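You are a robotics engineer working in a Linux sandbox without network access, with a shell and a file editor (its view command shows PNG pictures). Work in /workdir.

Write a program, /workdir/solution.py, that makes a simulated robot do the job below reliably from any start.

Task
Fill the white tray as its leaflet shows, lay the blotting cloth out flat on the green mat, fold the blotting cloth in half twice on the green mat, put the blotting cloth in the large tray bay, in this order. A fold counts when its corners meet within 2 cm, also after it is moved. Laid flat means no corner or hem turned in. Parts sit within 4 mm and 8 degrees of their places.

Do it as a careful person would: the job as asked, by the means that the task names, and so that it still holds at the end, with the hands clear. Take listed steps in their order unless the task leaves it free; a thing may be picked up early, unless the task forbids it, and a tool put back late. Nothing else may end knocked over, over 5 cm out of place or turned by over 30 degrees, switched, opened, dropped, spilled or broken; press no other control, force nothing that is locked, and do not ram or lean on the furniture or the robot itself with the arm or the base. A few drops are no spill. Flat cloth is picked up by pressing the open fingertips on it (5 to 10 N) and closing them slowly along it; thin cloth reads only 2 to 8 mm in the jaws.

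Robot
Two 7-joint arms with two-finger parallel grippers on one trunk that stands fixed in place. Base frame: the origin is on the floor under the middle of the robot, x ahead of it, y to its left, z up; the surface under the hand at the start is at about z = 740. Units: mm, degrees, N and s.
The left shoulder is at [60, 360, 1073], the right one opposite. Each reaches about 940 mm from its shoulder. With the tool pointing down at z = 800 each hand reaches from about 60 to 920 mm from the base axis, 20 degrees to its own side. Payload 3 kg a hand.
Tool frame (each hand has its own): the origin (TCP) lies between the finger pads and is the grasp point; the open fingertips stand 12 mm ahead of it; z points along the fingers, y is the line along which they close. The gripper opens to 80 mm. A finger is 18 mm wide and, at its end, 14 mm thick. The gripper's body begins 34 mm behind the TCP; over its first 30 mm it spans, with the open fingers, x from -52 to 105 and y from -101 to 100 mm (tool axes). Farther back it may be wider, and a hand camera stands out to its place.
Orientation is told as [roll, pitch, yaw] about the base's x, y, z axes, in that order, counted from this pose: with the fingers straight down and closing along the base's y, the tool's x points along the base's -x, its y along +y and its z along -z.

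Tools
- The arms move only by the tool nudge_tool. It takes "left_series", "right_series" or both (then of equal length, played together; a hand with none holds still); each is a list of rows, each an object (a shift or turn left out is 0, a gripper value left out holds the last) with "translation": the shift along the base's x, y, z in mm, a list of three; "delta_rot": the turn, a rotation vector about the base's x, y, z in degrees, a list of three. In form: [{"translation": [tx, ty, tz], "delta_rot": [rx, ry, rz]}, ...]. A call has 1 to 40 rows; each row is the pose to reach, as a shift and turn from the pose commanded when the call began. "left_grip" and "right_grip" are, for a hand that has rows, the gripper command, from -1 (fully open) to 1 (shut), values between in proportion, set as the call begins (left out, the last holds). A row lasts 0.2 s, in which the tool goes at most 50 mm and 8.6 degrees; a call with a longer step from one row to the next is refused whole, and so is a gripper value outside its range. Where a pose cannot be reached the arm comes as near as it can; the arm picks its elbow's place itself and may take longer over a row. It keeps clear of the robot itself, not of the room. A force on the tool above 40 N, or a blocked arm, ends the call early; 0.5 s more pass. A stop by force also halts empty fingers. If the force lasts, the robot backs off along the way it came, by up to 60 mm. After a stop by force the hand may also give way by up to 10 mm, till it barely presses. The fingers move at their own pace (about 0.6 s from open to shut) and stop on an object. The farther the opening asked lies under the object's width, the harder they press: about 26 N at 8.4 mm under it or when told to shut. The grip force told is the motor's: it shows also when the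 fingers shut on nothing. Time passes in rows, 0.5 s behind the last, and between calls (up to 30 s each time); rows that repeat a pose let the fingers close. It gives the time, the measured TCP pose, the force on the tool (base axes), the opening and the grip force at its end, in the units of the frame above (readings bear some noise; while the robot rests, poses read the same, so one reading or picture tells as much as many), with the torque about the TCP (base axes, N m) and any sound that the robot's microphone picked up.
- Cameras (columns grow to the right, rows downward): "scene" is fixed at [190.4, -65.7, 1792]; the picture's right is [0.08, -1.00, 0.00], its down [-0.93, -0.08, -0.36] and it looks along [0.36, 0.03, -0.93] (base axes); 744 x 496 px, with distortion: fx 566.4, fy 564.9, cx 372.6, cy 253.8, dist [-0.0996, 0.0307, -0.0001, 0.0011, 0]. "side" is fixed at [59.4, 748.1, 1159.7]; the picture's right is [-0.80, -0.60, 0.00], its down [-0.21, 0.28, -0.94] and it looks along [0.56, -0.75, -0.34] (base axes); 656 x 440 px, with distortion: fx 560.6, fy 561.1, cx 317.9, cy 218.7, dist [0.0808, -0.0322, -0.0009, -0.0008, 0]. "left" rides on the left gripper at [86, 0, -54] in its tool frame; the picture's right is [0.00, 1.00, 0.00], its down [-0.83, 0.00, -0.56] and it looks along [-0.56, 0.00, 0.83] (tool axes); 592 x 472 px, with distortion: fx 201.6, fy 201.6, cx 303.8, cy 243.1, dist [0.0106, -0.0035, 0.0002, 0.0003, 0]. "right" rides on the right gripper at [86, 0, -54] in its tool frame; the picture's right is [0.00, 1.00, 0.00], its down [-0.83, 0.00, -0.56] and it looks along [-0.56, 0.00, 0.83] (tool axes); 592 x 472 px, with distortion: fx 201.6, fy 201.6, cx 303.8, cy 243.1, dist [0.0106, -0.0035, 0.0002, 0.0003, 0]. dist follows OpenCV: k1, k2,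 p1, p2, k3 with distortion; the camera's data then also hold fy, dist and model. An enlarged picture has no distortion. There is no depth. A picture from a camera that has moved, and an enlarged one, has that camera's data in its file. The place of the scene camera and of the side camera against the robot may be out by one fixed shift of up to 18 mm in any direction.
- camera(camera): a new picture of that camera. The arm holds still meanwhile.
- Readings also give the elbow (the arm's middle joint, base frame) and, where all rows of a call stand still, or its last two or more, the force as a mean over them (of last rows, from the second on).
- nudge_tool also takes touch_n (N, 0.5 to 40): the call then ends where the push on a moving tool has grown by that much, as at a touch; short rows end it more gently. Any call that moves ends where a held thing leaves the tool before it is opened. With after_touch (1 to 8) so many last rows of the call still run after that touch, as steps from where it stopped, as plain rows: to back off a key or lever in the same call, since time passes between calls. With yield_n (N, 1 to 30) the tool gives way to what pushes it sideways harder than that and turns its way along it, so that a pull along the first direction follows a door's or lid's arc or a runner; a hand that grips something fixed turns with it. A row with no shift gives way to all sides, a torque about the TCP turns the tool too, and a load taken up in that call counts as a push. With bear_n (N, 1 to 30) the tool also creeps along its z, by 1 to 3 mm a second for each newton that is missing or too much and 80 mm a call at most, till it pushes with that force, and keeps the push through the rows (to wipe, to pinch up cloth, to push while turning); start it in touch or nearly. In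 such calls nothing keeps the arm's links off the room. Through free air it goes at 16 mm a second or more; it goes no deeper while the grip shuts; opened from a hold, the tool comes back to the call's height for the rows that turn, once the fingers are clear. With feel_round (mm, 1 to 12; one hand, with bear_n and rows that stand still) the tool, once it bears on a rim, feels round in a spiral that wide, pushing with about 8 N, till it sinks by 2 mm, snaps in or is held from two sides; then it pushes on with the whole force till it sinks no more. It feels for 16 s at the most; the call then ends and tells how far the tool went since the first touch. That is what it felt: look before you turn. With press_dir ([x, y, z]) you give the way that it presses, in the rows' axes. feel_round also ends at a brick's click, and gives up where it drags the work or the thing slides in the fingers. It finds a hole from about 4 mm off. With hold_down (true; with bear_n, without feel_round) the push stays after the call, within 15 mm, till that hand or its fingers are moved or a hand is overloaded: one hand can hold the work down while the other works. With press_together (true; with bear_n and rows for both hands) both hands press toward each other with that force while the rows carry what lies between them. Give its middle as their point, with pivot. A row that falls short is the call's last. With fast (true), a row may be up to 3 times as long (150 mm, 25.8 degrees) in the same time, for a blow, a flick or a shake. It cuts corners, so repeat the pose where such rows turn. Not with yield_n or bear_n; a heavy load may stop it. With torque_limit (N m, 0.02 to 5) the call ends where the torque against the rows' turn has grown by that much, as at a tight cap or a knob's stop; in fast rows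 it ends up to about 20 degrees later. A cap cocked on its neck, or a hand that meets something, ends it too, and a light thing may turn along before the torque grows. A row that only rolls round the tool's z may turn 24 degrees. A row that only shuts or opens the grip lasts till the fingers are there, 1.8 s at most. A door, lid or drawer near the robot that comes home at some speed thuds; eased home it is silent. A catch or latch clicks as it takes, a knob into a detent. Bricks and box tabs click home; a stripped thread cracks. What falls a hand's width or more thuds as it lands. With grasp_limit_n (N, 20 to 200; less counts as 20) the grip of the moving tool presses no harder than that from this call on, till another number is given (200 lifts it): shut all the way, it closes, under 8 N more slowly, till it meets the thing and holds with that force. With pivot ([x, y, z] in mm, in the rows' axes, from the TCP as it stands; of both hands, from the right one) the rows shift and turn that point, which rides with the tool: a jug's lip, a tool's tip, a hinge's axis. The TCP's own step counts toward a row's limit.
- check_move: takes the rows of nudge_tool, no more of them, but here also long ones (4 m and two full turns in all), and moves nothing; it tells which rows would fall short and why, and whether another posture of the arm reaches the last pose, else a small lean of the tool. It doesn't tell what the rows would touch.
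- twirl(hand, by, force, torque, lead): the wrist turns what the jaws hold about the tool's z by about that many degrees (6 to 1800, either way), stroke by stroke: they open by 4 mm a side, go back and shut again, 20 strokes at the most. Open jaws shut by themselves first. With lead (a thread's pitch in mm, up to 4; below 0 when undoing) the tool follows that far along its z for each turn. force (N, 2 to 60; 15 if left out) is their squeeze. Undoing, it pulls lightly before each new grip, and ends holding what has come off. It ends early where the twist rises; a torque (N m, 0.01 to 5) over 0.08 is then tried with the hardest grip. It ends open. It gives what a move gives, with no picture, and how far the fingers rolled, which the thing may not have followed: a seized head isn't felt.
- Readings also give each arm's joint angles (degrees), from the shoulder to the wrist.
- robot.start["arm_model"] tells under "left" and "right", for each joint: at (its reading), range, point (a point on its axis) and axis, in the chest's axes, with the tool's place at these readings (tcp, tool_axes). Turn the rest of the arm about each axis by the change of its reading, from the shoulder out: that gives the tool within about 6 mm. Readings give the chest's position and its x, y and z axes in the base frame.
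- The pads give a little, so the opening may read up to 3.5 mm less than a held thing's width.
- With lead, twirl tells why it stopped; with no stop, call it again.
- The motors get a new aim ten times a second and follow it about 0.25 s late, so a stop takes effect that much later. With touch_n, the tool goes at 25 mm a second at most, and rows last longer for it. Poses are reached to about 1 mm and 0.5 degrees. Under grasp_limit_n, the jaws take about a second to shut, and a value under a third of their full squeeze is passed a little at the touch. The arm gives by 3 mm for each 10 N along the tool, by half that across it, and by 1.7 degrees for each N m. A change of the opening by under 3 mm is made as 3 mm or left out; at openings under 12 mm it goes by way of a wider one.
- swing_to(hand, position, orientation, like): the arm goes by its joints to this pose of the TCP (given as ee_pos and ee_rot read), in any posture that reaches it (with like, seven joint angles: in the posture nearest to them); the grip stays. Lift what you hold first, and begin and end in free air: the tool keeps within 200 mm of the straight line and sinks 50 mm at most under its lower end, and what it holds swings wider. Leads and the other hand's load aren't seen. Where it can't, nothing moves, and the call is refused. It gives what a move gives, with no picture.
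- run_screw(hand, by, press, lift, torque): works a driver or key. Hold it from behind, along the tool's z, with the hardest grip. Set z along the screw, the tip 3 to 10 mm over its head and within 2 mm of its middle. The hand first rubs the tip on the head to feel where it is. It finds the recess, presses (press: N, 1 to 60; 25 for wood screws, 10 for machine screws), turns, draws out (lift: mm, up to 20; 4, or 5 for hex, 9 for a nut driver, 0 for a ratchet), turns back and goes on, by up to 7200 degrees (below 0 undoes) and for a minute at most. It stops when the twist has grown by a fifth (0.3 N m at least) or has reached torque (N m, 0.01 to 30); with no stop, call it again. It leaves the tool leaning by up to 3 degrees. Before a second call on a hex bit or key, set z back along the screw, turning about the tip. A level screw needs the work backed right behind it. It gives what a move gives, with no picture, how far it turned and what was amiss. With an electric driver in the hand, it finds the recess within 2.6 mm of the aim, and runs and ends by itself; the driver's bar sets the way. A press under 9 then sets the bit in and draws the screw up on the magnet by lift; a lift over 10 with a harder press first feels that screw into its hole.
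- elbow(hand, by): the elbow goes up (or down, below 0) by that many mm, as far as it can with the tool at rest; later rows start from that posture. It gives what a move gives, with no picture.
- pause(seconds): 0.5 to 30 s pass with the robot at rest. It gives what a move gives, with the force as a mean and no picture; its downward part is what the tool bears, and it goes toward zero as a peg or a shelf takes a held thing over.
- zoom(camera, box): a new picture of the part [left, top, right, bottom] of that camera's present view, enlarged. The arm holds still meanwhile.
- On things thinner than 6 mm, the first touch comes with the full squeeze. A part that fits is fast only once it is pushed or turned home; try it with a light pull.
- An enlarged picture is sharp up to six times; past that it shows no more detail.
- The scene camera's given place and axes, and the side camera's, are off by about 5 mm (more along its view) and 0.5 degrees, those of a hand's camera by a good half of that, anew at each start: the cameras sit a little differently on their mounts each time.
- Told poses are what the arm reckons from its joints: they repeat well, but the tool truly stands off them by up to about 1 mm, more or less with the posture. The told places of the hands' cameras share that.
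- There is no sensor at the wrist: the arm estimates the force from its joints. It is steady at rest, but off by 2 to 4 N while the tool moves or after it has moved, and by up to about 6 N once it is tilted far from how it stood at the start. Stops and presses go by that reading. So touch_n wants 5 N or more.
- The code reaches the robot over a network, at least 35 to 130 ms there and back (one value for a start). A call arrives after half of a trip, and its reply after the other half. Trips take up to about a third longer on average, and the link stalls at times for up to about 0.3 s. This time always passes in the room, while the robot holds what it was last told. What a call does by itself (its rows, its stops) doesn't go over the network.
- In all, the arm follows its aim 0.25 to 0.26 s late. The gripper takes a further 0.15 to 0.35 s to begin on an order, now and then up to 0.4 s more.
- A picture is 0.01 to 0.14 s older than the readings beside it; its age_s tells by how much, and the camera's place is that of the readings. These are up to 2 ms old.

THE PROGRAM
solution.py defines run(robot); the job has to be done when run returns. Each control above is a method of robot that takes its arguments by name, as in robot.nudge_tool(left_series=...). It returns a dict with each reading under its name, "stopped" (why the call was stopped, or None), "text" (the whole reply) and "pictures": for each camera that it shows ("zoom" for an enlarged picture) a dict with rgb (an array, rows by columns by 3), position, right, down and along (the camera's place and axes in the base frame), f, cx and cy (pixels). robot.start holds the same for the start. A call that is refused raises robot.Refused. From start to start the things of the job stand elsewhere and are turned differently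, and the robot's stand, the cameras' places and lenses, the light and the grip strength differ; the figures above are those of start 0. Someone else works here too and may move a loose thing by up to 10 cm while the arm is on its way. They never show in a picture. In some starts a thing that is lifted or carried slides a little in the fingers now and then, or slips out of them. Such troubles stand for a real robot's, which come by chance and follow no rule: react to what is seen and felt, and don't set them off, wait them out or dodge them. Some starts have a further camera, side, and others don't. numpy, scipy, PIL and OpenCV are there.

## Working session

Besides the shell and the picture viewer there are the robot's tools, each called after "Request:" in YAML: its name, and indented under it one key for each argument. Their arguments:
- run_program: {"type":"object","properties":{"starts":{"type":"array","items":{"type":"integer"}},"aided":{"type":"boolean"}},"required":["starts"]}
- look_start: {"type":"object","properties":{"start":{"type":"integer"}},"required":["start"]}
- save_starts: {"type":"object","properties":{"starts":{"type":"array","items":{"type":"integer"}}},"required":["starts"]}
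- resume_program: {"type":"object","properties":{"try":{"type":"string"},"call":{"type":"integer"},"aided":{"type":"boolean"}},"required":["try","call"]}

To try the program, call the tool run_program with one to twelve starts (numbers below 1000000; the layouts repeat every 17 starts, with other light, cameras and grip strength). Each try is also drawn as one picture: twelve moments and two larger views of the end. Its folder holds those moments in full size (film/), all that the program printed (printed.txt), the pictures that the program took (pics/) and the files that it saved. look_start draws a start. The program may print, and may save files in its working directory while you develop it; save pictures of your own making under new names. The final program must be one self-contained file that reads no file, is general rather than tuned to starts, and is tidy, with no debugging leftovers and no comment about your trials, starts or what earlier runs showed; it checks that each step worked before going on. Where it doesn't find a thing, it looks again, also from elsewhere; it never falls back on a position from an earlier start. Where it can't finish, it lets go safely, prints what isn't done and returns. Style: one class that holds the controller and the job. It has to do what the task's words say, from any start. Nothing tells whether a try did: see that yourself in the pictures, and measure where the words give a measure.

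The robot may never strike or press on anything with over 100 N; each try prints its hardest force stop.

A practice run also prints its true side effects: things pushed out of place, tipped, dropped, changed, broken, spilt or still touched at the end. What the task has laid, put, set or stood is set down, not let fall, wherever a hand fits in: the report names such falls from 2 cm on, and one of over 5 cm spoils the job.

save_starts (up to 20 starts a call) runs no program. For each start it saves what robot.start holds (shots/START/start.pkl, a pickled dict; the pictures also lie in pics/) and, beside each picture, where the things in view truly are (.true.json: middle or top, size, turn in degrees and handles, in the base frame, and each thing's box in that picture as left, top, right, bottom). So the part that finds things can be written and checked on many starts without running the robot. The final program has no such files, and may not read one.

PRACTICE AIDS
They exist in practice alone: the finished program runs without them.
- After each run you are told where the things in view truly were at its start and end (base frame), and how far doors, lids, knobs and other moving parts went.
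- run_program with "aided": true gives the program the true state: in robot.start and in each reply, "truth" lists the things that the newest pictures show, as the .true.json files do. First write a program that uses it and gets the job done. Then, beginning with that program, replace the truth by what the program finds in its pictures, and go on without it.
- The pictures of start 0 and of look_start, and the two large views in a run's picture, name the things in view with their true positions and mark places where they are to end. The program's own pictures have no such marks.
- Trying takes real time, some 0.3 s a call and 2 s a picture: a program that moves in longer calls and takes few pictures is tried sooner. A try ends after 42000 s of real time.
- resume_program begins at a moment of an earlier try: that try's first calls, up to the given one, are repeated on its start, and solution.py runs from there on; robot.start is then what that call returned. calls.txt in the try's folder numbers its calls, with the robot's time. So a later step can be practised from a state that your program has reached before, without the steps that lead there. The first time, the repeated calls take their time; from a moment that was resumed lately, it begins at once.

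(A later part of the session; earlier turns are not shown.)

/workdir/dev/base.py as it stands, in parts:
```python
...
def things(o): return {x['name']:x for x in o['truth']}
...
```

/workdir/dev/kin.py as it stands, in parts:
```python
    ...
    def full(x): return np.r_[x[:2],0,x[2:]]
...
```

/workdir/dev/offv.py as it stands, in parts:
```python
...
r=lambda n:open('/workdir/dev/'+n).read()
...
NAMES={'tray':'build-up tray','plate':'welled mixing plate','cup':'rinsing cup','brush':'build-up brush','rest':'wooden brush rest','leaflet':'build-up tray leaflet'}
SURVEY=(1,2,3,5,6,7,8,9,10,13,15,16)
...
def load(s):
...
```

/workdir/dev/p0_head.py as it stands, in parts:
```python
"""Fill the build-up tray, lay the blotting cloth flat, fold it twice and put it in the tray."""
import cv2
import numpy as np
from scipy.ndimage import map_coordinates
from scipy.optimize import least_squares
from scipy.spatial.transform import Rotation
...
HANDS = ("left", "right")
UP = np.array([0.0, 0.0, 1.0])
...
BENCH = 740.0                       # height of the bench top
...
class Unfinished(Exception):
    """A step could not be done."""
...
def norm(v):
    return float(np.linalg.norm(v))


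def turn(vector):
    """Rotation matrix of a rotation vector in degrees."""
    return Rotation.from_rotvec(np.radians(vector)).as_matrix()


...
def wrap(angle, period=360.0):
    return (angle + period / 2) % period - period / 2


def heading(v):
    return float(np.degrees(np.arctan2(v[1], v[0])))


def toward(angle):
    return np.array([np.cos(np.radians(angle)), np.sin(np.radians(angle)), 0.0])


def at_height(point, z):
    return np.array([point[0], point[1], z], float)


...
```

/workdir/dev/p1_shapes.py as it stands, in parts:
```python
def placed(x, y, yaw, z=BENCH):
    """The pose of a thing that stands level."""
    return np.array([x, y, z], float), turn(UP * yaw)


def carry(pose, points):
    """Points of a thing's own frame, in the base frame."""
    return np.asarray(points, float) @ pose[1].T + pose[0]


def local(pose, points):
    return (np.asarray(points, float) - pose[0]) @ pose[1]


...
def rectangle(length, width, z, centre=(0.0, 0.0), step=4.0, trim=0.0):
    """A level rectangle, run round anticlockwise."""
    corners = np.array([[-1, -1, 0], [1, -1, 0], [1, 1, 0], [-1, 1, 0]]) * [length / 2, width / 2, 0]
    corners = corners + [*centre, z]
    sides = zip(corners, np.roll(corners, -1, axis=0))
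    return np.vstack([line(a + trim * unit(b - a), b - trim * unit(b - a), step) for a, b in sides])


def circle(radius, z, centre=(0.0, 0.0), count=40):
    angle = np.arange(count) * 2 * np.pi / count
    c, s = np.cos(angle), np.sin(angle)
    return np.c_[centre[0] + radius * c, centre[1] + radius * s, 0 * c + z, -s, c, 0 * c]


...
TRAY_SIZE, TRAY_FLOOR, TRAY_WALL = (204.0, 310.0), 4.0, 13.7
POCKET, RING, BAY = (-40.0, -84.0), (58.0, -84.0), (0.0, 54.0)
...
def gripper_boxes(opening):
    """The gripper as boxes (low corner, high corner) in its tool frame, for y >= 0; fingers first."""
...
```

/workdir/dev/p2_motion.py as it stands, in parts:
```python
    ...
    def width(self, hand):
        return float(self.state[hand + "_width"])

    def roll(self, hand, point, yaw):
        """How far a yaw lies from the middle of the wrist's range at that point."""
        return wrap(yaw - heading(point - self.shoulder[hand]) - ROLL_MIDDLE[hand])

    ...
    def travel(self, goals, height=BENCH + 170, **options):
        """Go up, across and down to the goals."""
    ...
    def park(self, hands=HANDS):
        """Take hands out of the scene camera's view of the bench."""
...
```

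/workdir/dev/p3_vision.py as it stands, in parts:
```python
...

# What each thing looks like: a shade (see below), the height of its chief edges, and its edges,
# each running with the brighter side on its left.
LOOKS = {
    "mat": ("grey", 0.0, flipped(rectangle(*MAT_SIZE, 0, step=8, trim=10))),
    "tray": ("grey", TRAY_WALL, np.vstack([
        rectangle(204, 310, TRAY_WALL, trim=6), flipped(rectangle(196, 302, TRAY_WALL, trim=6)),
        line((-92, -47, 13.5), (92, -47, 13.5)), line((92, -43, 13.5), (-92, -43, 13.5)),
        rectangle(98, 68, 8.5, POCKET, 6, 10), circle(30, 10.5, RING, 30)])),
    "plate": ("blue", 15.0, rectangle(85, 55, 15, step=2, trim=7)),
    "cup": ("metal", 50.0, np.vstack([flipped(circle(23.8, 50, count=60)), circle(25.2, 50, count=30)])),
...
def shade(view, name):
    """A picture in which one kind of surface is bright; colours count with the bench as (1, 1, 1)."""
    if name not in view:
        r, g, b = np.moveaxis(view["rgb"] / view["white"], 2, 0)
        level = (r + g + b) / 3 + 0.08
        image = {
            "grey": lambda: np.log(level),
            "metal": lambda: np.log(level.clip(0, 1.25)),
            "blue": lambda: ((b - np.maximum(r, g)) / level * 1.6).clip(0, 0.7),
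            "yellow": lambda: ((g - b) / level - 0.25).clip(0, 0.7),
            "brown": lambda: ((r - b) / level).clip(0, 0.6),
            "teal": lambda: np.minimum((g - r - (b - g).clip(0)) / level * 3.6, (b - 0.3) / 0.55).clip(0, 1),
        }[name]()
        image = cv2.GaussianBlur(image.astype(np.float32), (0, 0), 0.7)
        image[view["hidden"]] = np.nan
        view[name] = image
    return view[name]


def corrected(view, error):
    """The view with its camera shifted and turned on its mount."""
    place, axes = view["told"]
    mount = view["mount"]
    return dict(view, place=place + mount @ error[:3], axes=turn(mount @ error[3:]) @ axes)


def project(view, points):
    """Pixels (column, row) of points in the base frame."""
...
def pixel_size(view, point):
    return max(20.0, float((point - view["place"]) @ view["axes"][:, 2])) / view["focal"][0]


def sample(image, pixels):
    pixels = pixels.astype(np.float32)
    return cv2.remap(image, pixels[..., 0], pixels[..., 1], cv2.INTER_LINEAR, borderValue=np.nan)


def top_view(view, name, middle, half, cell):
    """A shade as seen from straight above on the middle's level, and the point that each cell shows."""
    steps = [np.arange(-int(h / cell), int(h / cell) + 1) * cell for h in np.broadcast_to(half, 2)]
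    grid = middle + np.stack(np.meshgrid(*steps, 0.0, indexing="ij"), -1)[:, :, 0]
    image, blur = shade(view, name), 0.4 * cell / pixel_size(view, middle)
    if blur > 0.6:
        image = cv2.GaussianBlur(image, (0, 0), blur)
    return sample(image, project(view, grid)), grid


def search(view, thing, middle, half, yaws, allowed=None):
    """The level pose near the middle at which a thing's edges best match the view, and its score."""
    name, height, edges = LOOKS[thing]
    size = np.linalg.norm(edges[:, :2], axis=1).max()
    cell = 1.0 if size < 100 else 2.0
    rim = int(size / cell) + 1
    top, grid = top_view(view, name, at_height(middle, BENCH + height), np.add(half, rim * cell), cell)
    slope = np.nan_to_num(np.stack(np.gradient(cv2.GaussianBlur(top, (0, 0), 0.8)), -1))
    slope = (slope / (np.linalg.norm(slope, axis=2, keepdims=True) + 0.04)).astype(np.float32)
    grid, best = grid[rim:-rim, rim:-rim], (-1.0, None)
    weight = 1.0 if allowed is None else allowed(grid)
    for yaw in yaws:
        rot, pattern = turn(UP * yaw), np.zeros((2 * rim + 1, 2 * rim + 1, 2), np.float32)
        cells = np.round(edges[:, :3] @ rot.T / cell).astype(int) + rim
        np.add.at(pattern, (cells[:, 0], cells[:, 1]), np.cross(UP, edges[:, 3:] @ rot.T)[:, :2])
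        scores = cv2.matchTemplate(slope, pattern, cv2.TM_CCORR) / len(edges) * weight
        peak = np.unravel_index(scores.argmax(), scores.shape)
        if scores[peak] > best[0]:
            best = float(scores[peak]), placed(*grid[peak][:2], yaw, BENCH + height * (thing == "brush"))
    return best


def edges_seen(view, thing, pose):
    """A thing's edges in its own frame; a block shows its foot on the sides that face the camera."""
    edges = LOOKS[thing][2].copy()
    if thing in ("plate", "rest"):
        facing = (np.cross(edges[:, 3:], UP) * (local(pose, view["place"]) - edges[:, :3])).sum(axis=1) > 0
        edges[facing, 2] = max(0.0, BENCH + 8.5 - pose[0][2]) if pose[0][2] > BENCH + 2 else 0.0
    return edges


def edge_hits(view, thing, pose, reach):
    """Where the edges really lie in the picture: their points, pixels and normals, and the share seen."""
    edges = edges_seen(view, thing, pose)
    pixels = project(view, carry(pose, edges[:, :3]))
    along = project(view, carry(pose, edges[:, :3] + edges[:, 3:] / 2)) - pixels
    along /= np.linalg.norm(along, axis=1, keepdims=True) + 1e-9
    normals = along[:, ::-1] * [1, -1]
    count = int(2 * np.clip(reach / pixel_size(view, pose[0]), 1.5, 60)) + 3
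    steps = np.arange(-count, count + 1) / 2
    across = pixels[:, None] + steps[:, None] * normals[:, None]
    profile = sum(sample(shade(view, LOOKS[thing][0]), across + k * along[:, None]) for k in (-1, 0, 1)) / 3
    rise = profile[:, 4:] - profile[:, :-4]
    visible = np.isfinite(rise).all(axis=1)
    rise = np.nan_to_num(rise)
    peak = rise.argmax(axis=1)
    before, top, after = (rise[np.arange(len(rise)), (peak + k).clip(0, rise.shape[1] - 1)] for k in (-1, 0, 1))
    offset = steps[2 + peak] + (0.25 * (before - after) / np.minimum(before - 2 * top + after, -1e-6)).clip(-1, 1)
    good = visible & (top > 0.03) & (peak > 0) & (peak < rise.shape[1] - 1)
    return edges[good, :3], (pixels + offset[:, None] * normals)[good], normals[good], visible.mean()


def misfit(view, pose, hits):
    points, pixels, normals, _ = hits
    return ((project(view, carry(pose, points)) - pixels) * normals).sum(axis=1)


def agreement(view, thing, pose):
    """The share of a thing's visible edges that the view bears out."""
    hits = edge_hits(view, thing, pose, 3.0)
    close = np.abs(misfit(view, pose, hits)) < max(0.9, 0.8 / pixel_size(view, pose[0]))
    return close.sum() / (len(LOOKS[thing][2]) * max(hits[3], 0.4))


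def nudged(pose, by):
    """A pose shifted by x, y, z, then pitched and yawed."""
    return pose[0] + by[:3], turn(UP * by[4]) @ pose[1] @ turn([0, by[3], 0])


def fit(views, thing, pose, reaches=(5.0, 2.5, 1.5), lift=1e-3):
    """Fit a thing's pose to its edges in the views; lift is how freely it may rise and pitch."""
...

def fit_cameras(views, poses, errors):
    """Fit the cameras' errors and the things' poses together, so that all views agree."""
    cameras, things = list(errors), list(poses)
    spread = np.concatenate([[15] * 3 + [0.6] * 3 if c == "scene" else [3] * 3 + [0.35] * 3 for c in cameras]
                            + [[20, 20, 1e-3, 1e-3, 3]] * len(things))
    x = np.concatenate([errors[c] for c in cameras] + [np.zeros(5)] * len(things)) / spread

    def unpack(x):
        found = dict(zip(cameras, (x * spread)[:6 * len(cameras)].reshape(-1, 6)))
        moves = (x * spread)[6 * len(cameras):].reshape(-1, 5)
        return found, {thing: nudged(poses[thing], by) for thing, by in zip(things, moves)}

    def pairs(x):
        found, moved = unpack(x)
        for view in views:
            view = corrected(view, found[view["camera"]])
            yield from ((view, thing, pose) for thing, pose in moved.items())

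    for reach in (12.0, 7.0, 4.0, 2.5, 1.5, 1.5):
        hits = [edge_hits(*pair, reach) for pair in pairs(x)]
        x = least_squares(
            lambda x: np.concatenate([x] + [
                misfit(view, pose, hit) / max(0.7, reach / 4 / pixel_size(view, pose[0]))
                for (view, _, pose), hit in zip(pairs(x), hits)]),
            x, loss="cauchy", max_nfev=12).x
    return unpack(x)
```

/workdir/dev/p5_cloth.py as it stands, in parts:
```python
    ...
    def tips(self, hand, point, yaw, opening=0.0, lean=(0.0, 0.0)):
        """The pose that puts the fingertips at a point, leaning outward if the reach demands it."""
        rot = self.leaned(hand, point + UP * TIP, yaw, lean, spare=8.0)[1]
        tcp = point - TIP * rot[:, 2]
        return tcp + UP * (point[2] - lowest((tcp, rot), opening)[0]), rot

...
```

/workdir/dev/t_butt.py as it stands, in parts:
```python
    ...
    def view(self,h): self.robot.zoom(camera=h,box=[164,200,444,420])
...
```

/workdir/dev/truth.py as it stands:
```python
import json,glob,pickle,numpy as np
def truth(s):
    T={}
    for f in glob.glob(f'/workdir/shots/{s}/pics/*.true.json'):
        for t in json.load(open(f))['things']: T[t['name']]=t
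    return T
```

View /tmp/a.png

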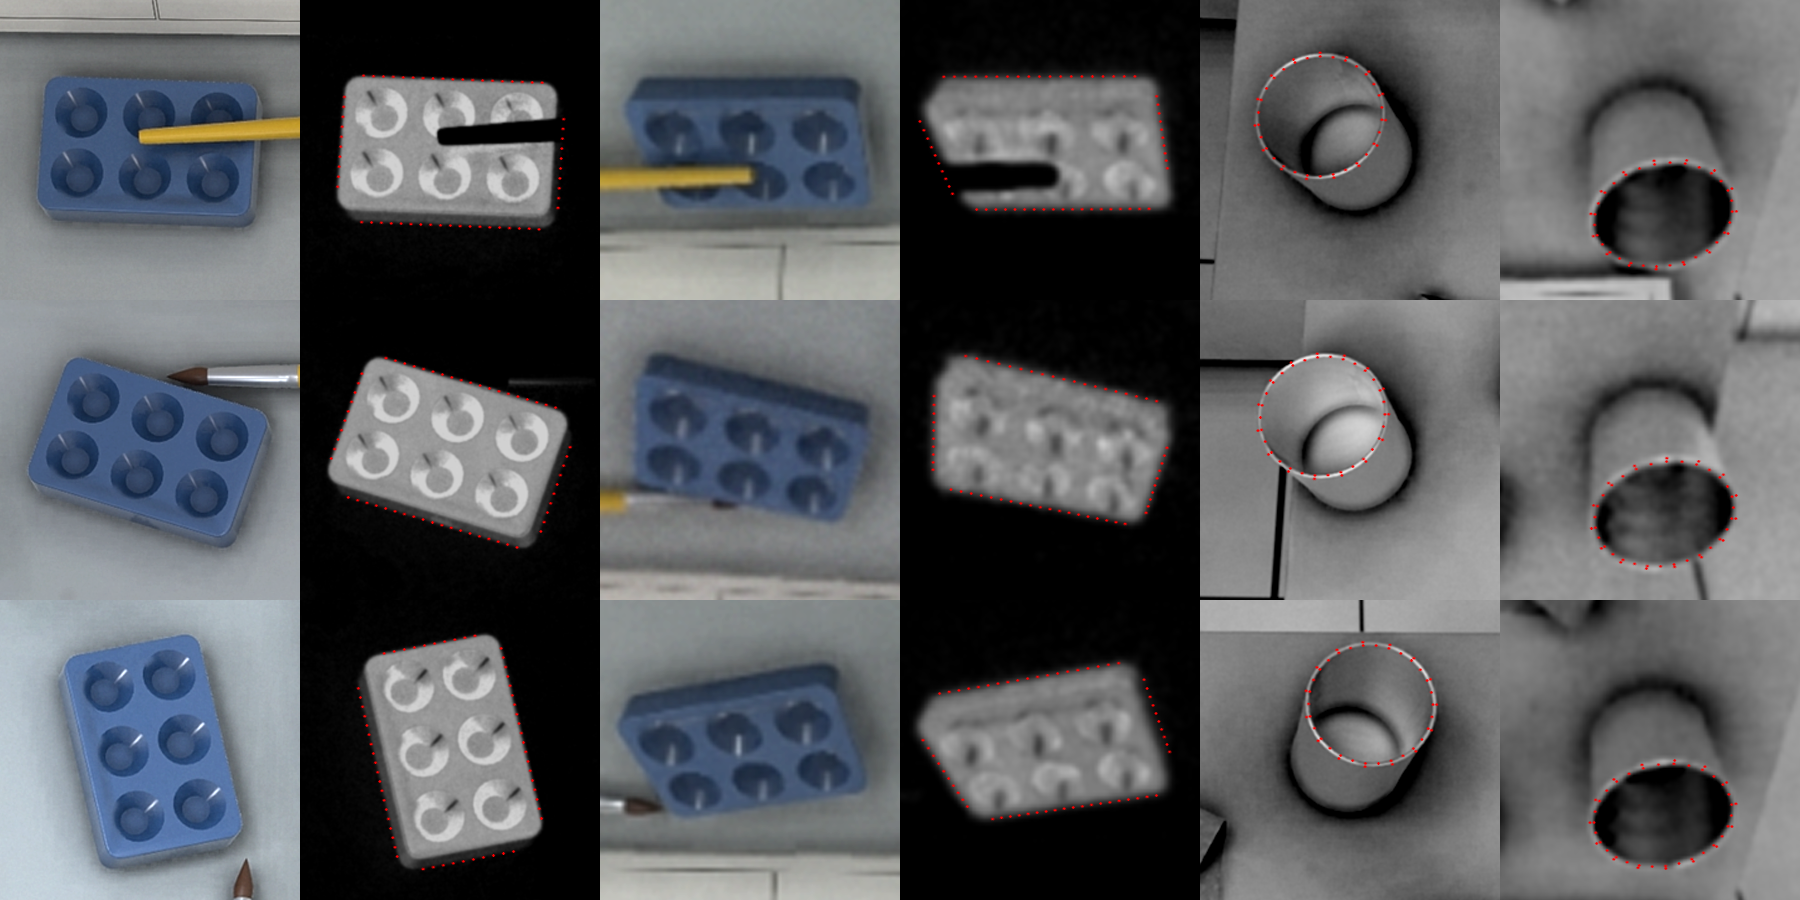

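```bash
cd /workdir && python3 - <<'E'
s=open('dev/p3_vision.py').read()
s=s.replace('''("blue", 15.0, rectangle(85, 55, 15, step=2, trim=7)),''','''("blue", 15.0, np.vstack([
        rectangle(85, 55, 15, step=2, trim=7),
        *(circle(10.5, 15, (u, v), 14) for u in (-26.5, 0, 26.5) for v in (-13.2, 13.2))])),''')
s=s.replace('''((b - np.maximum(r, g)) / level * 1.6).clip(0, 0.7),''','''((b - np.maximum(r, g)) / level * 6).clip(0, 1) * (1.05 - level).clip(0.2),''')
a=s.index('def edges_seen'); b=s.index('def edge_hits')
s=s[:a]+'''def edges_seen(view, thing, pose):
    """A thing's edges in its own frame; the plate's rim shows only on the sides away from the camera."""
    edges = LOOKS[thing][2]
    if thing != "plate":
        return edges
    rim = (np.abs(edges[:, :2]) > [42, 27]).any(axis=1)
    facing = (np.cross(edges[:, 3:], UP) * (local(pose, view["place"]) - edges[:, :3])).sum(axis=1) > 0
    return edges[~(rim & facing)]


'''+s[b:]
s=s.replace("return close.sum() / (len(LOOKS[thing][2]) * max(hits[3], 0.4))","return close.sum() / (len(edges_seen(view, thing, pose)) * max(hits[3], 0.4))")
open('dev/p3_vision.py','w').write(s)
E
cat > /tmp/t5.py <<'E'
exec(open('dev/offv.py').read())
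np.set_printoptions(precision=1,suppress=True)
A=[]
for s in (2,7,8,10,13,16):
    V,P,T=load(s); v=V['z_plate']; tt=T[NAMES['plate']]; p=fit([v],'plate',placed(*tt['centre'][:2],tt['yaw']))
    pts,pix,n,_=h=edge_hits(v,'plate',p,2); m=misfit(v,p,h)*pixel_size(v,p[0]); w=(np.abs(pts[:,:2])<[42,27]).all(1)
    c=np.c_[np.round(pts[:,0]/26.5),np.sign(pts[:,1])]; d=(pts[:,:2]-c*[26.5,13.2])/10.5
    M=np.c_[0*m+1,d*c,d][w]; x=least_squares(lambda x:M@x-m[w],np.zeros(5),loss='cauchy',f_scale=.2).x
    v2=V['l_cup']; p2=fit([v2],'plate',p)
    print(s,x.round(2).tolist(),np.median(m[~w]).round(2),round(agreement(v,'plate',p),2),round(agreement(v2,'plate',p2),2),(p[0]-tt['centre'])[:2],(p2[0]-tt['centre'])[:2])
E
python3 /tmp/t5.py
```

```text
2 [-0.21, 0.44, -0.78, -0.24, 0.23] -0.02 0.8 0.84 [ 1.1 -1.8] [-0.   0.9]
7 [-0.19, 0.39, -0.74, 0.28, 0.14] -0.0 0.78 0.71 [-0.6 -1.1] [-1.3 -0.6]
8 [-0.16, 0.44, -0.72, -0.26, 0.19] -0.02 0.79 0.82 [-0.6  0.1] [-0.  -0.2]
10 [-0.2, 0.42, -0.71, -0.19, 0.13] -0.01 0.85 0.79 [-0.8 -0.7] [ 0.9 -0.6]
13 [-0.18, 0.48, -0.75, -0.14, 0.02] 0.0 0.79 0.82 [-0.9  1.4] [ 0.  -0.5]
16 [-0.16, 0.51, -0.72, 0.03, 0.18] 0.02 0.8 0.73 [0.7 0.3] [2.1 0.3]
```

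```bash
cd /workdir && sed -i 's/circle(10.5, 15, (u, v), 14) for u in (-26.5, 0, 26.5) for v in (-13.2, 13.2)/circle(10.3, 15, (u, v), 14) for u in (-27, 0, 27) for v in (-12.5, 12.5)/' dev/p3_vision.py
cat > /tmp/t6.py <<'E'
exec(open('dev/offv.py').read())
np.set_printoptions(precision=0,suppress=True)
L={}
for s in range(17):
    T=truth(s)
    if s in SURVEY:
        V,P,T=load(s); v=V['z_back']; lf=fit([v],'leaflet',search(v,'leaflet',carry(P['mat'],[280,500,0]),(130,330),range(-16,17))[1])
    elif NAMES['leaflet'] in T:
        t=T[NAMES['leaflet']]; lf=placed(*(np.array(t['centre'])-94*toward(t['yaw']+90))[:2],t['yaw']+90)
    else: print(s,'no leaflet'); continue
    W={k:placed(*T[n]['centre'][:2],T[n]['yaw']) for k,n in NAMES.items() if k!='leaflet'}; W['leaflet']=lf; W['mat']=placed(*T['green mat']['top'][:2],0)
    b=T[NAMES['brush']]; W['brush']=(np.array(b['centre'],float),W['brush'][1]); L[s]=W,b
    e=local(lf,carry(W['brush'],[[-70,0,0],[0,0,0],[55,0,0]])); r=local(W['brush'],carry(W['rest'],[[-57,0,0],[57,0,0]]))
    print(s,b['centre'],b['yaw'],'tilt',b['tilt'],'foot',-e[:,0],'y',e[1,1].round(),'rest',r[:,:2].ravel(),'plate',-local(lf,W['plate'][0])[0].round(),round(wrap(heading(W['plate'][1][:,0])-heading(lf[1][:,0]),180)),'cup',-local(lf,W['cup'][0])[:2].round())
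pickle.dump(L,open('dev/layouts.pkl','wb'))
E
python3 /tmp/t6.py
```

```text
0 no leaflet
1 [816.0, 158.0, 744.0] 83.0 tilt 8 foot [49. 40. 33.] y 35.0 rest [ -31.   21. -145.   28.] plate 108.0 -87 cup [ 109. -181.]
2 [823.0, 192.0, 744.0] -97.0 tilt 8 foot [50. 55. 60.] y 48.0 rest [111. -15. 224.  -1.] plate 123.0 -89 cup [  67. -180.]
3 [669.0, 133.0, 759.0] 117.0 tilt 11 foot [ 69. 107. 136.] y 37.0 rest [ -77.   66. -179.  118.] plate 114.0 -84 cup [ 106. -196.]
4 no leaflet
5 [758.0, 158.0, 753.0] -81.0 tilt 10 foot [51. 42. 36.] y -14.0 rest [ 22. -17. 134. -34.] plate 52.0 88 cup [  79. -195.]
6 [841.0, 77.0, 744.0] 104.0 tilt 157 foot [ 7. 24. 37.] y -153.0 rest [ 71.  42. -43.  42.] plate 99.0 26 cup [  68. -174.]
7 [838.0, -40.0, 763.0] -116.0 tilt 1 foot [ 49.  83. 109.] y -102.0 rest [-70.   1.  44.   1.] plate 90.0 31 cup [ 192. -254.]
8 [799.0, 104.0, 760.0] -86.0 tilt 14 foot [64. 60. 56.] y -92.0 rest [ 10.   1. 124.  -7.] plate 137.0 88 cup [  93. -138.]
9 [847.0, 148.0, 744.0] 91.0 tilt 172 foot [42. 48. 52.] y 1.0 rest [ -63.   53. -177.   55.] plate 89.0 77 cup [ 129. -192.]
10 [779.0, 215.0, 744.0] 101.0 tilt 38 foot [30. 44. 54.] y 148.0 rest [-171.   68. -283.   90.] plate 72.0 75 cup [ 120. -150.]
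11 no leaflet
12 no leaflet
13 [733.0, 176.0, 744.0] 84.0 tilt 8 foot [45. 40. 35.] y -63.0 rest [   4.   39. -109.   27.] plate 70.0 -77 cup [ 108. -175.]
14 no leaflet
15 [784.0, 53.0, 745.0] 76.0 tilt 65 foot [68. 48. 32.] y 27.0 rest [ -88.   19. -201.    1.] plate 67.0 -12 cup [  97. -196.]
16 [783.0, 64.0, 744.0] 66.0 tilt 67 foot [88. 57. 33.] y -153.0 rest [106.  60.  -3.  27.] plate 83.0 5 cup [  47. -205.]
```

```bash
cd /workdir && python3 - <<'E'
s=open('dev/p3_vision.py').read()
a=s.index('def top_view'); b=s.index('def search')
s=s[:a]+'''def top_view(views, name, middle, half, cell):
    """A shade as seen from straight above on the middle's level, and the point that each cell shows."""
    steps = [np.arange(-int(h / cell), int(h / cell) + 1) * cell for h in np.broadcast_to(half, 2)]
    grid = middle + np.stack(np.meshgrid(*steps, 0.0, indexing="ij"), -1)[:, :, 0]
    top = np.full(grid.shape[:2], np.nan, np.float32)
    for view in views:
        image, blur = shade(view, name), 0.4 * cell / pixel_size(view, middle)
        if blur > 0.6:
            image = cv2.GaussianBlur(image, (0, 0), blur)
        top = np.where(np.isnan(top), sample(image, project(view, grid)), top)
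    return top, grid


'''+s[b:]
s=s.replace("def search(view, thing,","def search(views, thing,").replace("best match the view, and","best match the views, and").replace("top_view(view, name, at_height","top_view(views, name, at_height")
a=s.index('def agreement'); b=s.index('def nudged')
s=s[:a]+'''def agreement(views, thing, pose):
    """The share of a thing's visible edges that the views bear out."""
    close = seen = 0.0
    for view in views:
        hits = edge_hits(view, thing, pose, 3.0)
        near = np.abs(misfit(view, pose, hits)) < max(0.9, 0.8 / pixel_size(view, pose[0]))
        close += near.sum() / len(edges_seen(view, thing, pose))
        seen += hits[3]
    return close / max(seen, 0.4)


'''+s[b:]
s=s.replace('''def fit_cameras(''','''def find(views, thing, middle, half, yaw=None, allowed=None):
    """A thing's pose within half of the middle, turned about as told or any way; None if it isn't there."""
    step, period = {"tray": (3, 360), "brush": (2, 360), "cup": (360, 360), "leaflet": (1, 0)}.get(thing, (4, 180))
    if thing == "leaflet":
        yaws = range(-20, 21)
    elif yaw is None or thing == "cup":
        yaws = range(0, period, step)
    else:
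        yaws = yaw + step * np.arange(-(30 // step), 30 // step + 1)
    poses = [search(views, thing, middle, half, yaws, allowed)[1]]
    if thing == "brush":
        poses.append((carry(poses[0], [-54, 0, 0]), poses[0][1] @ turn(UP * 180)))
    poses = [fit(views, thing, pose) for pose in poses]
    scores = [agreement(views, thing, pose) for pose in poses]
    return poses[np.argmax(scores)] if max(scores) > 0.5 else None


def fit_cameras(''')
s+='''def cloth_outline(views, middle, half, height=1.0):
    """The outline of the largest cloth-coloured patch near the middle, anticlockwise; None if there is none."""
    top, grid = top_view(views, "teal", at_height(middle, BENCH + height), half, 0.7)
    mask = (cv2.GaussianBlur(np.nan_to_num(top), (0, 0), 1.2) > 0.5).astype(np.uint8)
    mask = cv2.morphologyEx(mask, cv2.MORPH_CLOSE, np.ones((5, 5), np.uint8))
    contours = cv2.findContours(mask, cv2.RETR_EXTERNAL, cv2.CHAIN_APPROX_NONE)[0]
    cells = max(contours, key=cv2.contourArea, default=None)
    if cells is None or cv2.contourArea(cells) < 12000:
        return None
    outline = grid[cells[:, 0, 1], cells[:, 0, 0]] - UP * height
    return outline if area(outline) > 0 else outline[::-1]


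def area(outline):
    return np.cross(outline, np.roll(outline, -1, axis=0))[:, 2].sum() / 2


'''
open('dev/p3_vision.py','w').write(s)
E
cat > dev/p4_look.py <<'E'

    # ---------------------------------------------------------------- looking

    def view(self, camera, picture):
        """A picture with its camera's place, corrected as far as that is known."""
        rgb = picture["rgb"].astype(np.float32)
        view = corrected({
            "camera": camera, "rgb": rgb, "white": self.white.get(camera, np.full(3, rgb.mean())),
            "told": (np.array(picture["position"]), np.c_[picture["right"], picture["down"], picture["along"]]),
            "mount": self.pose(camera)[1] if camera in HANDS else np.eye(3),
            "lens": np.zeros(5) if picture.get("dist") is None else picture["dist"],
            "focal": np.array([picture["f"], picture.get("fy") or picture["f"]]),
            "centre": np.array([picture["cx"], picture["cy"]])}, self.errors[camera])
        hidden = np.zeros(rgb.shape[:2], np.uint8)
        if camera in HANDS:
            boxes = gripper_boxes(self.width(camera))
            corners = np.array([corner for box in boxes[:3] for corner in product(*box.T)])
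            for side in (1, -1):
                pixels = project(view, carry(self.pose(camera), corners * [1, side, 1]))
                cv2.fillConvexPoly(hidden, cv2.convexHull(pixels.astype(np.int32)), 1)
            hidden[int(project(view, carry(self.pose(camera), boxes[3, 1] * [1, 0, 1]))[1]):] = 1
        return dict(view, hidden=hidden > 0)

    def look(self, camera):
        self.state = self.robot.camera(camera=camera)
        return self.view(camera, self.state["pictures"][camera])

    def zoom(self, middle, half, tiles=1):
        """Enlarged scene pictures that together show the bench within half of the middle."""
        scene = self.view("scene", self.robot.start["pictures"]["scene"])
        size = np.array(scene["rgb"].shape[1::-1])
        corners = project(scene, at_height(middle, BENCH) + rectangle(*np.multiply(half, [2, 2]), 10, step=50)[:, :3])
        low, high = corners.min(axis=0).clip(0, size - 40), corners.max(axis=0).clip(40, size)
        views, part = [], (high - low) / tiles
        for place in product(range(tiles), repeat=2):
            box = np.r_[(low + part * place - 4).clip(0), (low + part * place + part + 4).clip(0, size)]
            self.state = self.robot.zoom(camera="scene", box=box.astype(int).tolist())
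            views.append(self.view("scene", self.state["pictures"]["zoom"]))
        return views

    def look_from(self, hand, point, yaw=0.0):
        """A picture from a hand whose fingertips stand at that point."""
        self.travel({hand: self.tips(hand, point, yaw)}, opening=80)
        return self.look(hand)

    def calibrate(self):
        """Find mat and tray, and from views of both work out how each camera sits and tints."""
        for _ in range(3):
            self.park()
            scene = self.look("scene")
            mat = search([scene], "mat", [550, -200, 0], (280, 550), range(-4, 5))[1]
            poses = {"mat": fit([scene], "mat", mat, (12, 5, 3)),
                     "tray": search([scene], "tray", mat[0] + [0, 250, 0], (280, 450), range(0, 360, 3))[1]}
            views = []
            for hand, point, yaws in (("left", poses["tray"][0] + [0, 40, 0], (0, -90, -170)),
                                      ("right", (poses["tray"][0] + mat[0]) / 2, (0, 90, 170))):
                point = np.array([np.clip(point[0], 450, 560), point[1], BENCH + 228])
                views += [self.look_from(hand, point, yaw) for yaw in yaws]
                self.park()
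            tray = search(views[:1], "tray", poses["tray"][0], 50, heading(poses["tray"][1][:, 0]) + np.arange(-3, 4))[1]
            shift = tray[0] - poses["tray"][0]
            self.errors["scene"] = self.errors["scene"] + np.r_[shift, 0, 0, 0]
            views += self.zoom(mat[0] + shift, 240) + self.zoom(tray[0], 210)
            errors, poses = fit_cameras(views, {"mat": (poses["mat"][0] + shift, poses["mat"][1]), "tray": tray}, self.errors)
            views = [corrected(view, errors[view["camera"]]) for view in views]
            if all(agreement([v for v in views if v["camera"] == c], "tray", poses["tray"]) > 0.7 for c in errors):
                floor = carry(poses["tray"], rectangle(100, 100, TRAY_FLOOR, BAY)[:, :3])
                for view in (views[0], views[3], views[-1]):
                    colours = sample(view["rgb"], project(view, floor)[None])[0]
                    self.white[view["camera"]] = np.median(colours, axis=0) * BENCH_TO_TRAY
                self.errors, self.things = errors, poses
                return
            self.errors = {camera: np.zeros(6) for camera in errors}
        raise Unfinished("the mat and the tray were not found")

    def may_lie(self, thing, points):
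        """Where a thing is to be sought: in front of the leaflet, and the cup not among the tray's rims."""
        ahead = local(self.things["mat"], points)
        on_tray = (np.abs(local(self.things["tray"], points)[..., :2]) < np.divide(TRAY_SIZE, 2) + 15).all(axis=-1)
        if thing == "tray":
            return ahead[..., 0] < 250
        if thing == "leaflet":
            return (ahead[..., 0] > 170) & (ahead[..., 1] > 250) & ~on_tray
        return (local(self.things["leaflet"], points)[..., 0] < 10) & ~(on_tray & (thing == "cup"))

    def survey(self, names):
        """Find things anew: where they were, else anywhere on the bench, else from a hand."""
        self.park()
        middle, half = carry(self.things["mat"], [90, 250, 0]), (320, 480)
        self.scene = self.zoom(middle, half, tiles=2)
        for thing in names:
            allowed = partial(self.may_lie, thing)
            pose = self.things.get(thing)
            if pose is not None:
                pose = find(self.scene, thing, pose[0], 25, heading(pose[1][:, 0]), allowed)
            if pose is None:
                pose = find(self.scene, thing, middle, half, allowed=allowed)
            for spot in ([60, 560, 200], [60, 330, 200], [-60, 450, 200], [0, 100, 200]):
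                if pose is None:
                    hand = "left" if spot[1] > 200 else "right"
                    spot = carry(self.things["mat"], spot)
                    pose = find([self.look_from(hand, spot)], thing, spot, 240, allowed=allowed)
                    self.park()
            if pose is None:
                raise Unfinished(f"the {thing} was not found")
            self.things[thing] = pose

    def still_there(self, view, thing):
        """Take a thing's pose from a hand's view; False if it is not where it was thought to be."""
        before = self.things[thing]
        pose = fit([view], thing, before)
        if agreement([view], thing, pose) < 0.5:
            pose = find([view], thing, before[0], 125, heading(before[1][:, 0]), partial(self.may_lie, thing))
            if pose is None:
                raise Unfinished(f"the {thing} was lost from sight")
        self.things[thing] = pose
        return norm(pose[0] - before[0]) < 5
E
python3 - <<'E'
s=open('/workdir/dev/p0_head.py').read()
s=s.replace('import cv2\n','from functools import partial\nfrom itertools import product\n\nimport cv2\n').replace('from scipy.ndimage import map_coordinates\n','')
open('/workdir/dev/p0_head.py','w').write(s)
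s=open('/workdir/dev/p3_vision.py').read()
s=s.replace("# What each thing looks like","BENCH_TO_TRAY = np.array([0.79, 0.815, 0.835])   # colour of the bench against the tray's floor\n\n# What each thing looks like")
open('/workdir/dev/p3_vision.py','w').write(s)
E
```

```text
(no output)
```

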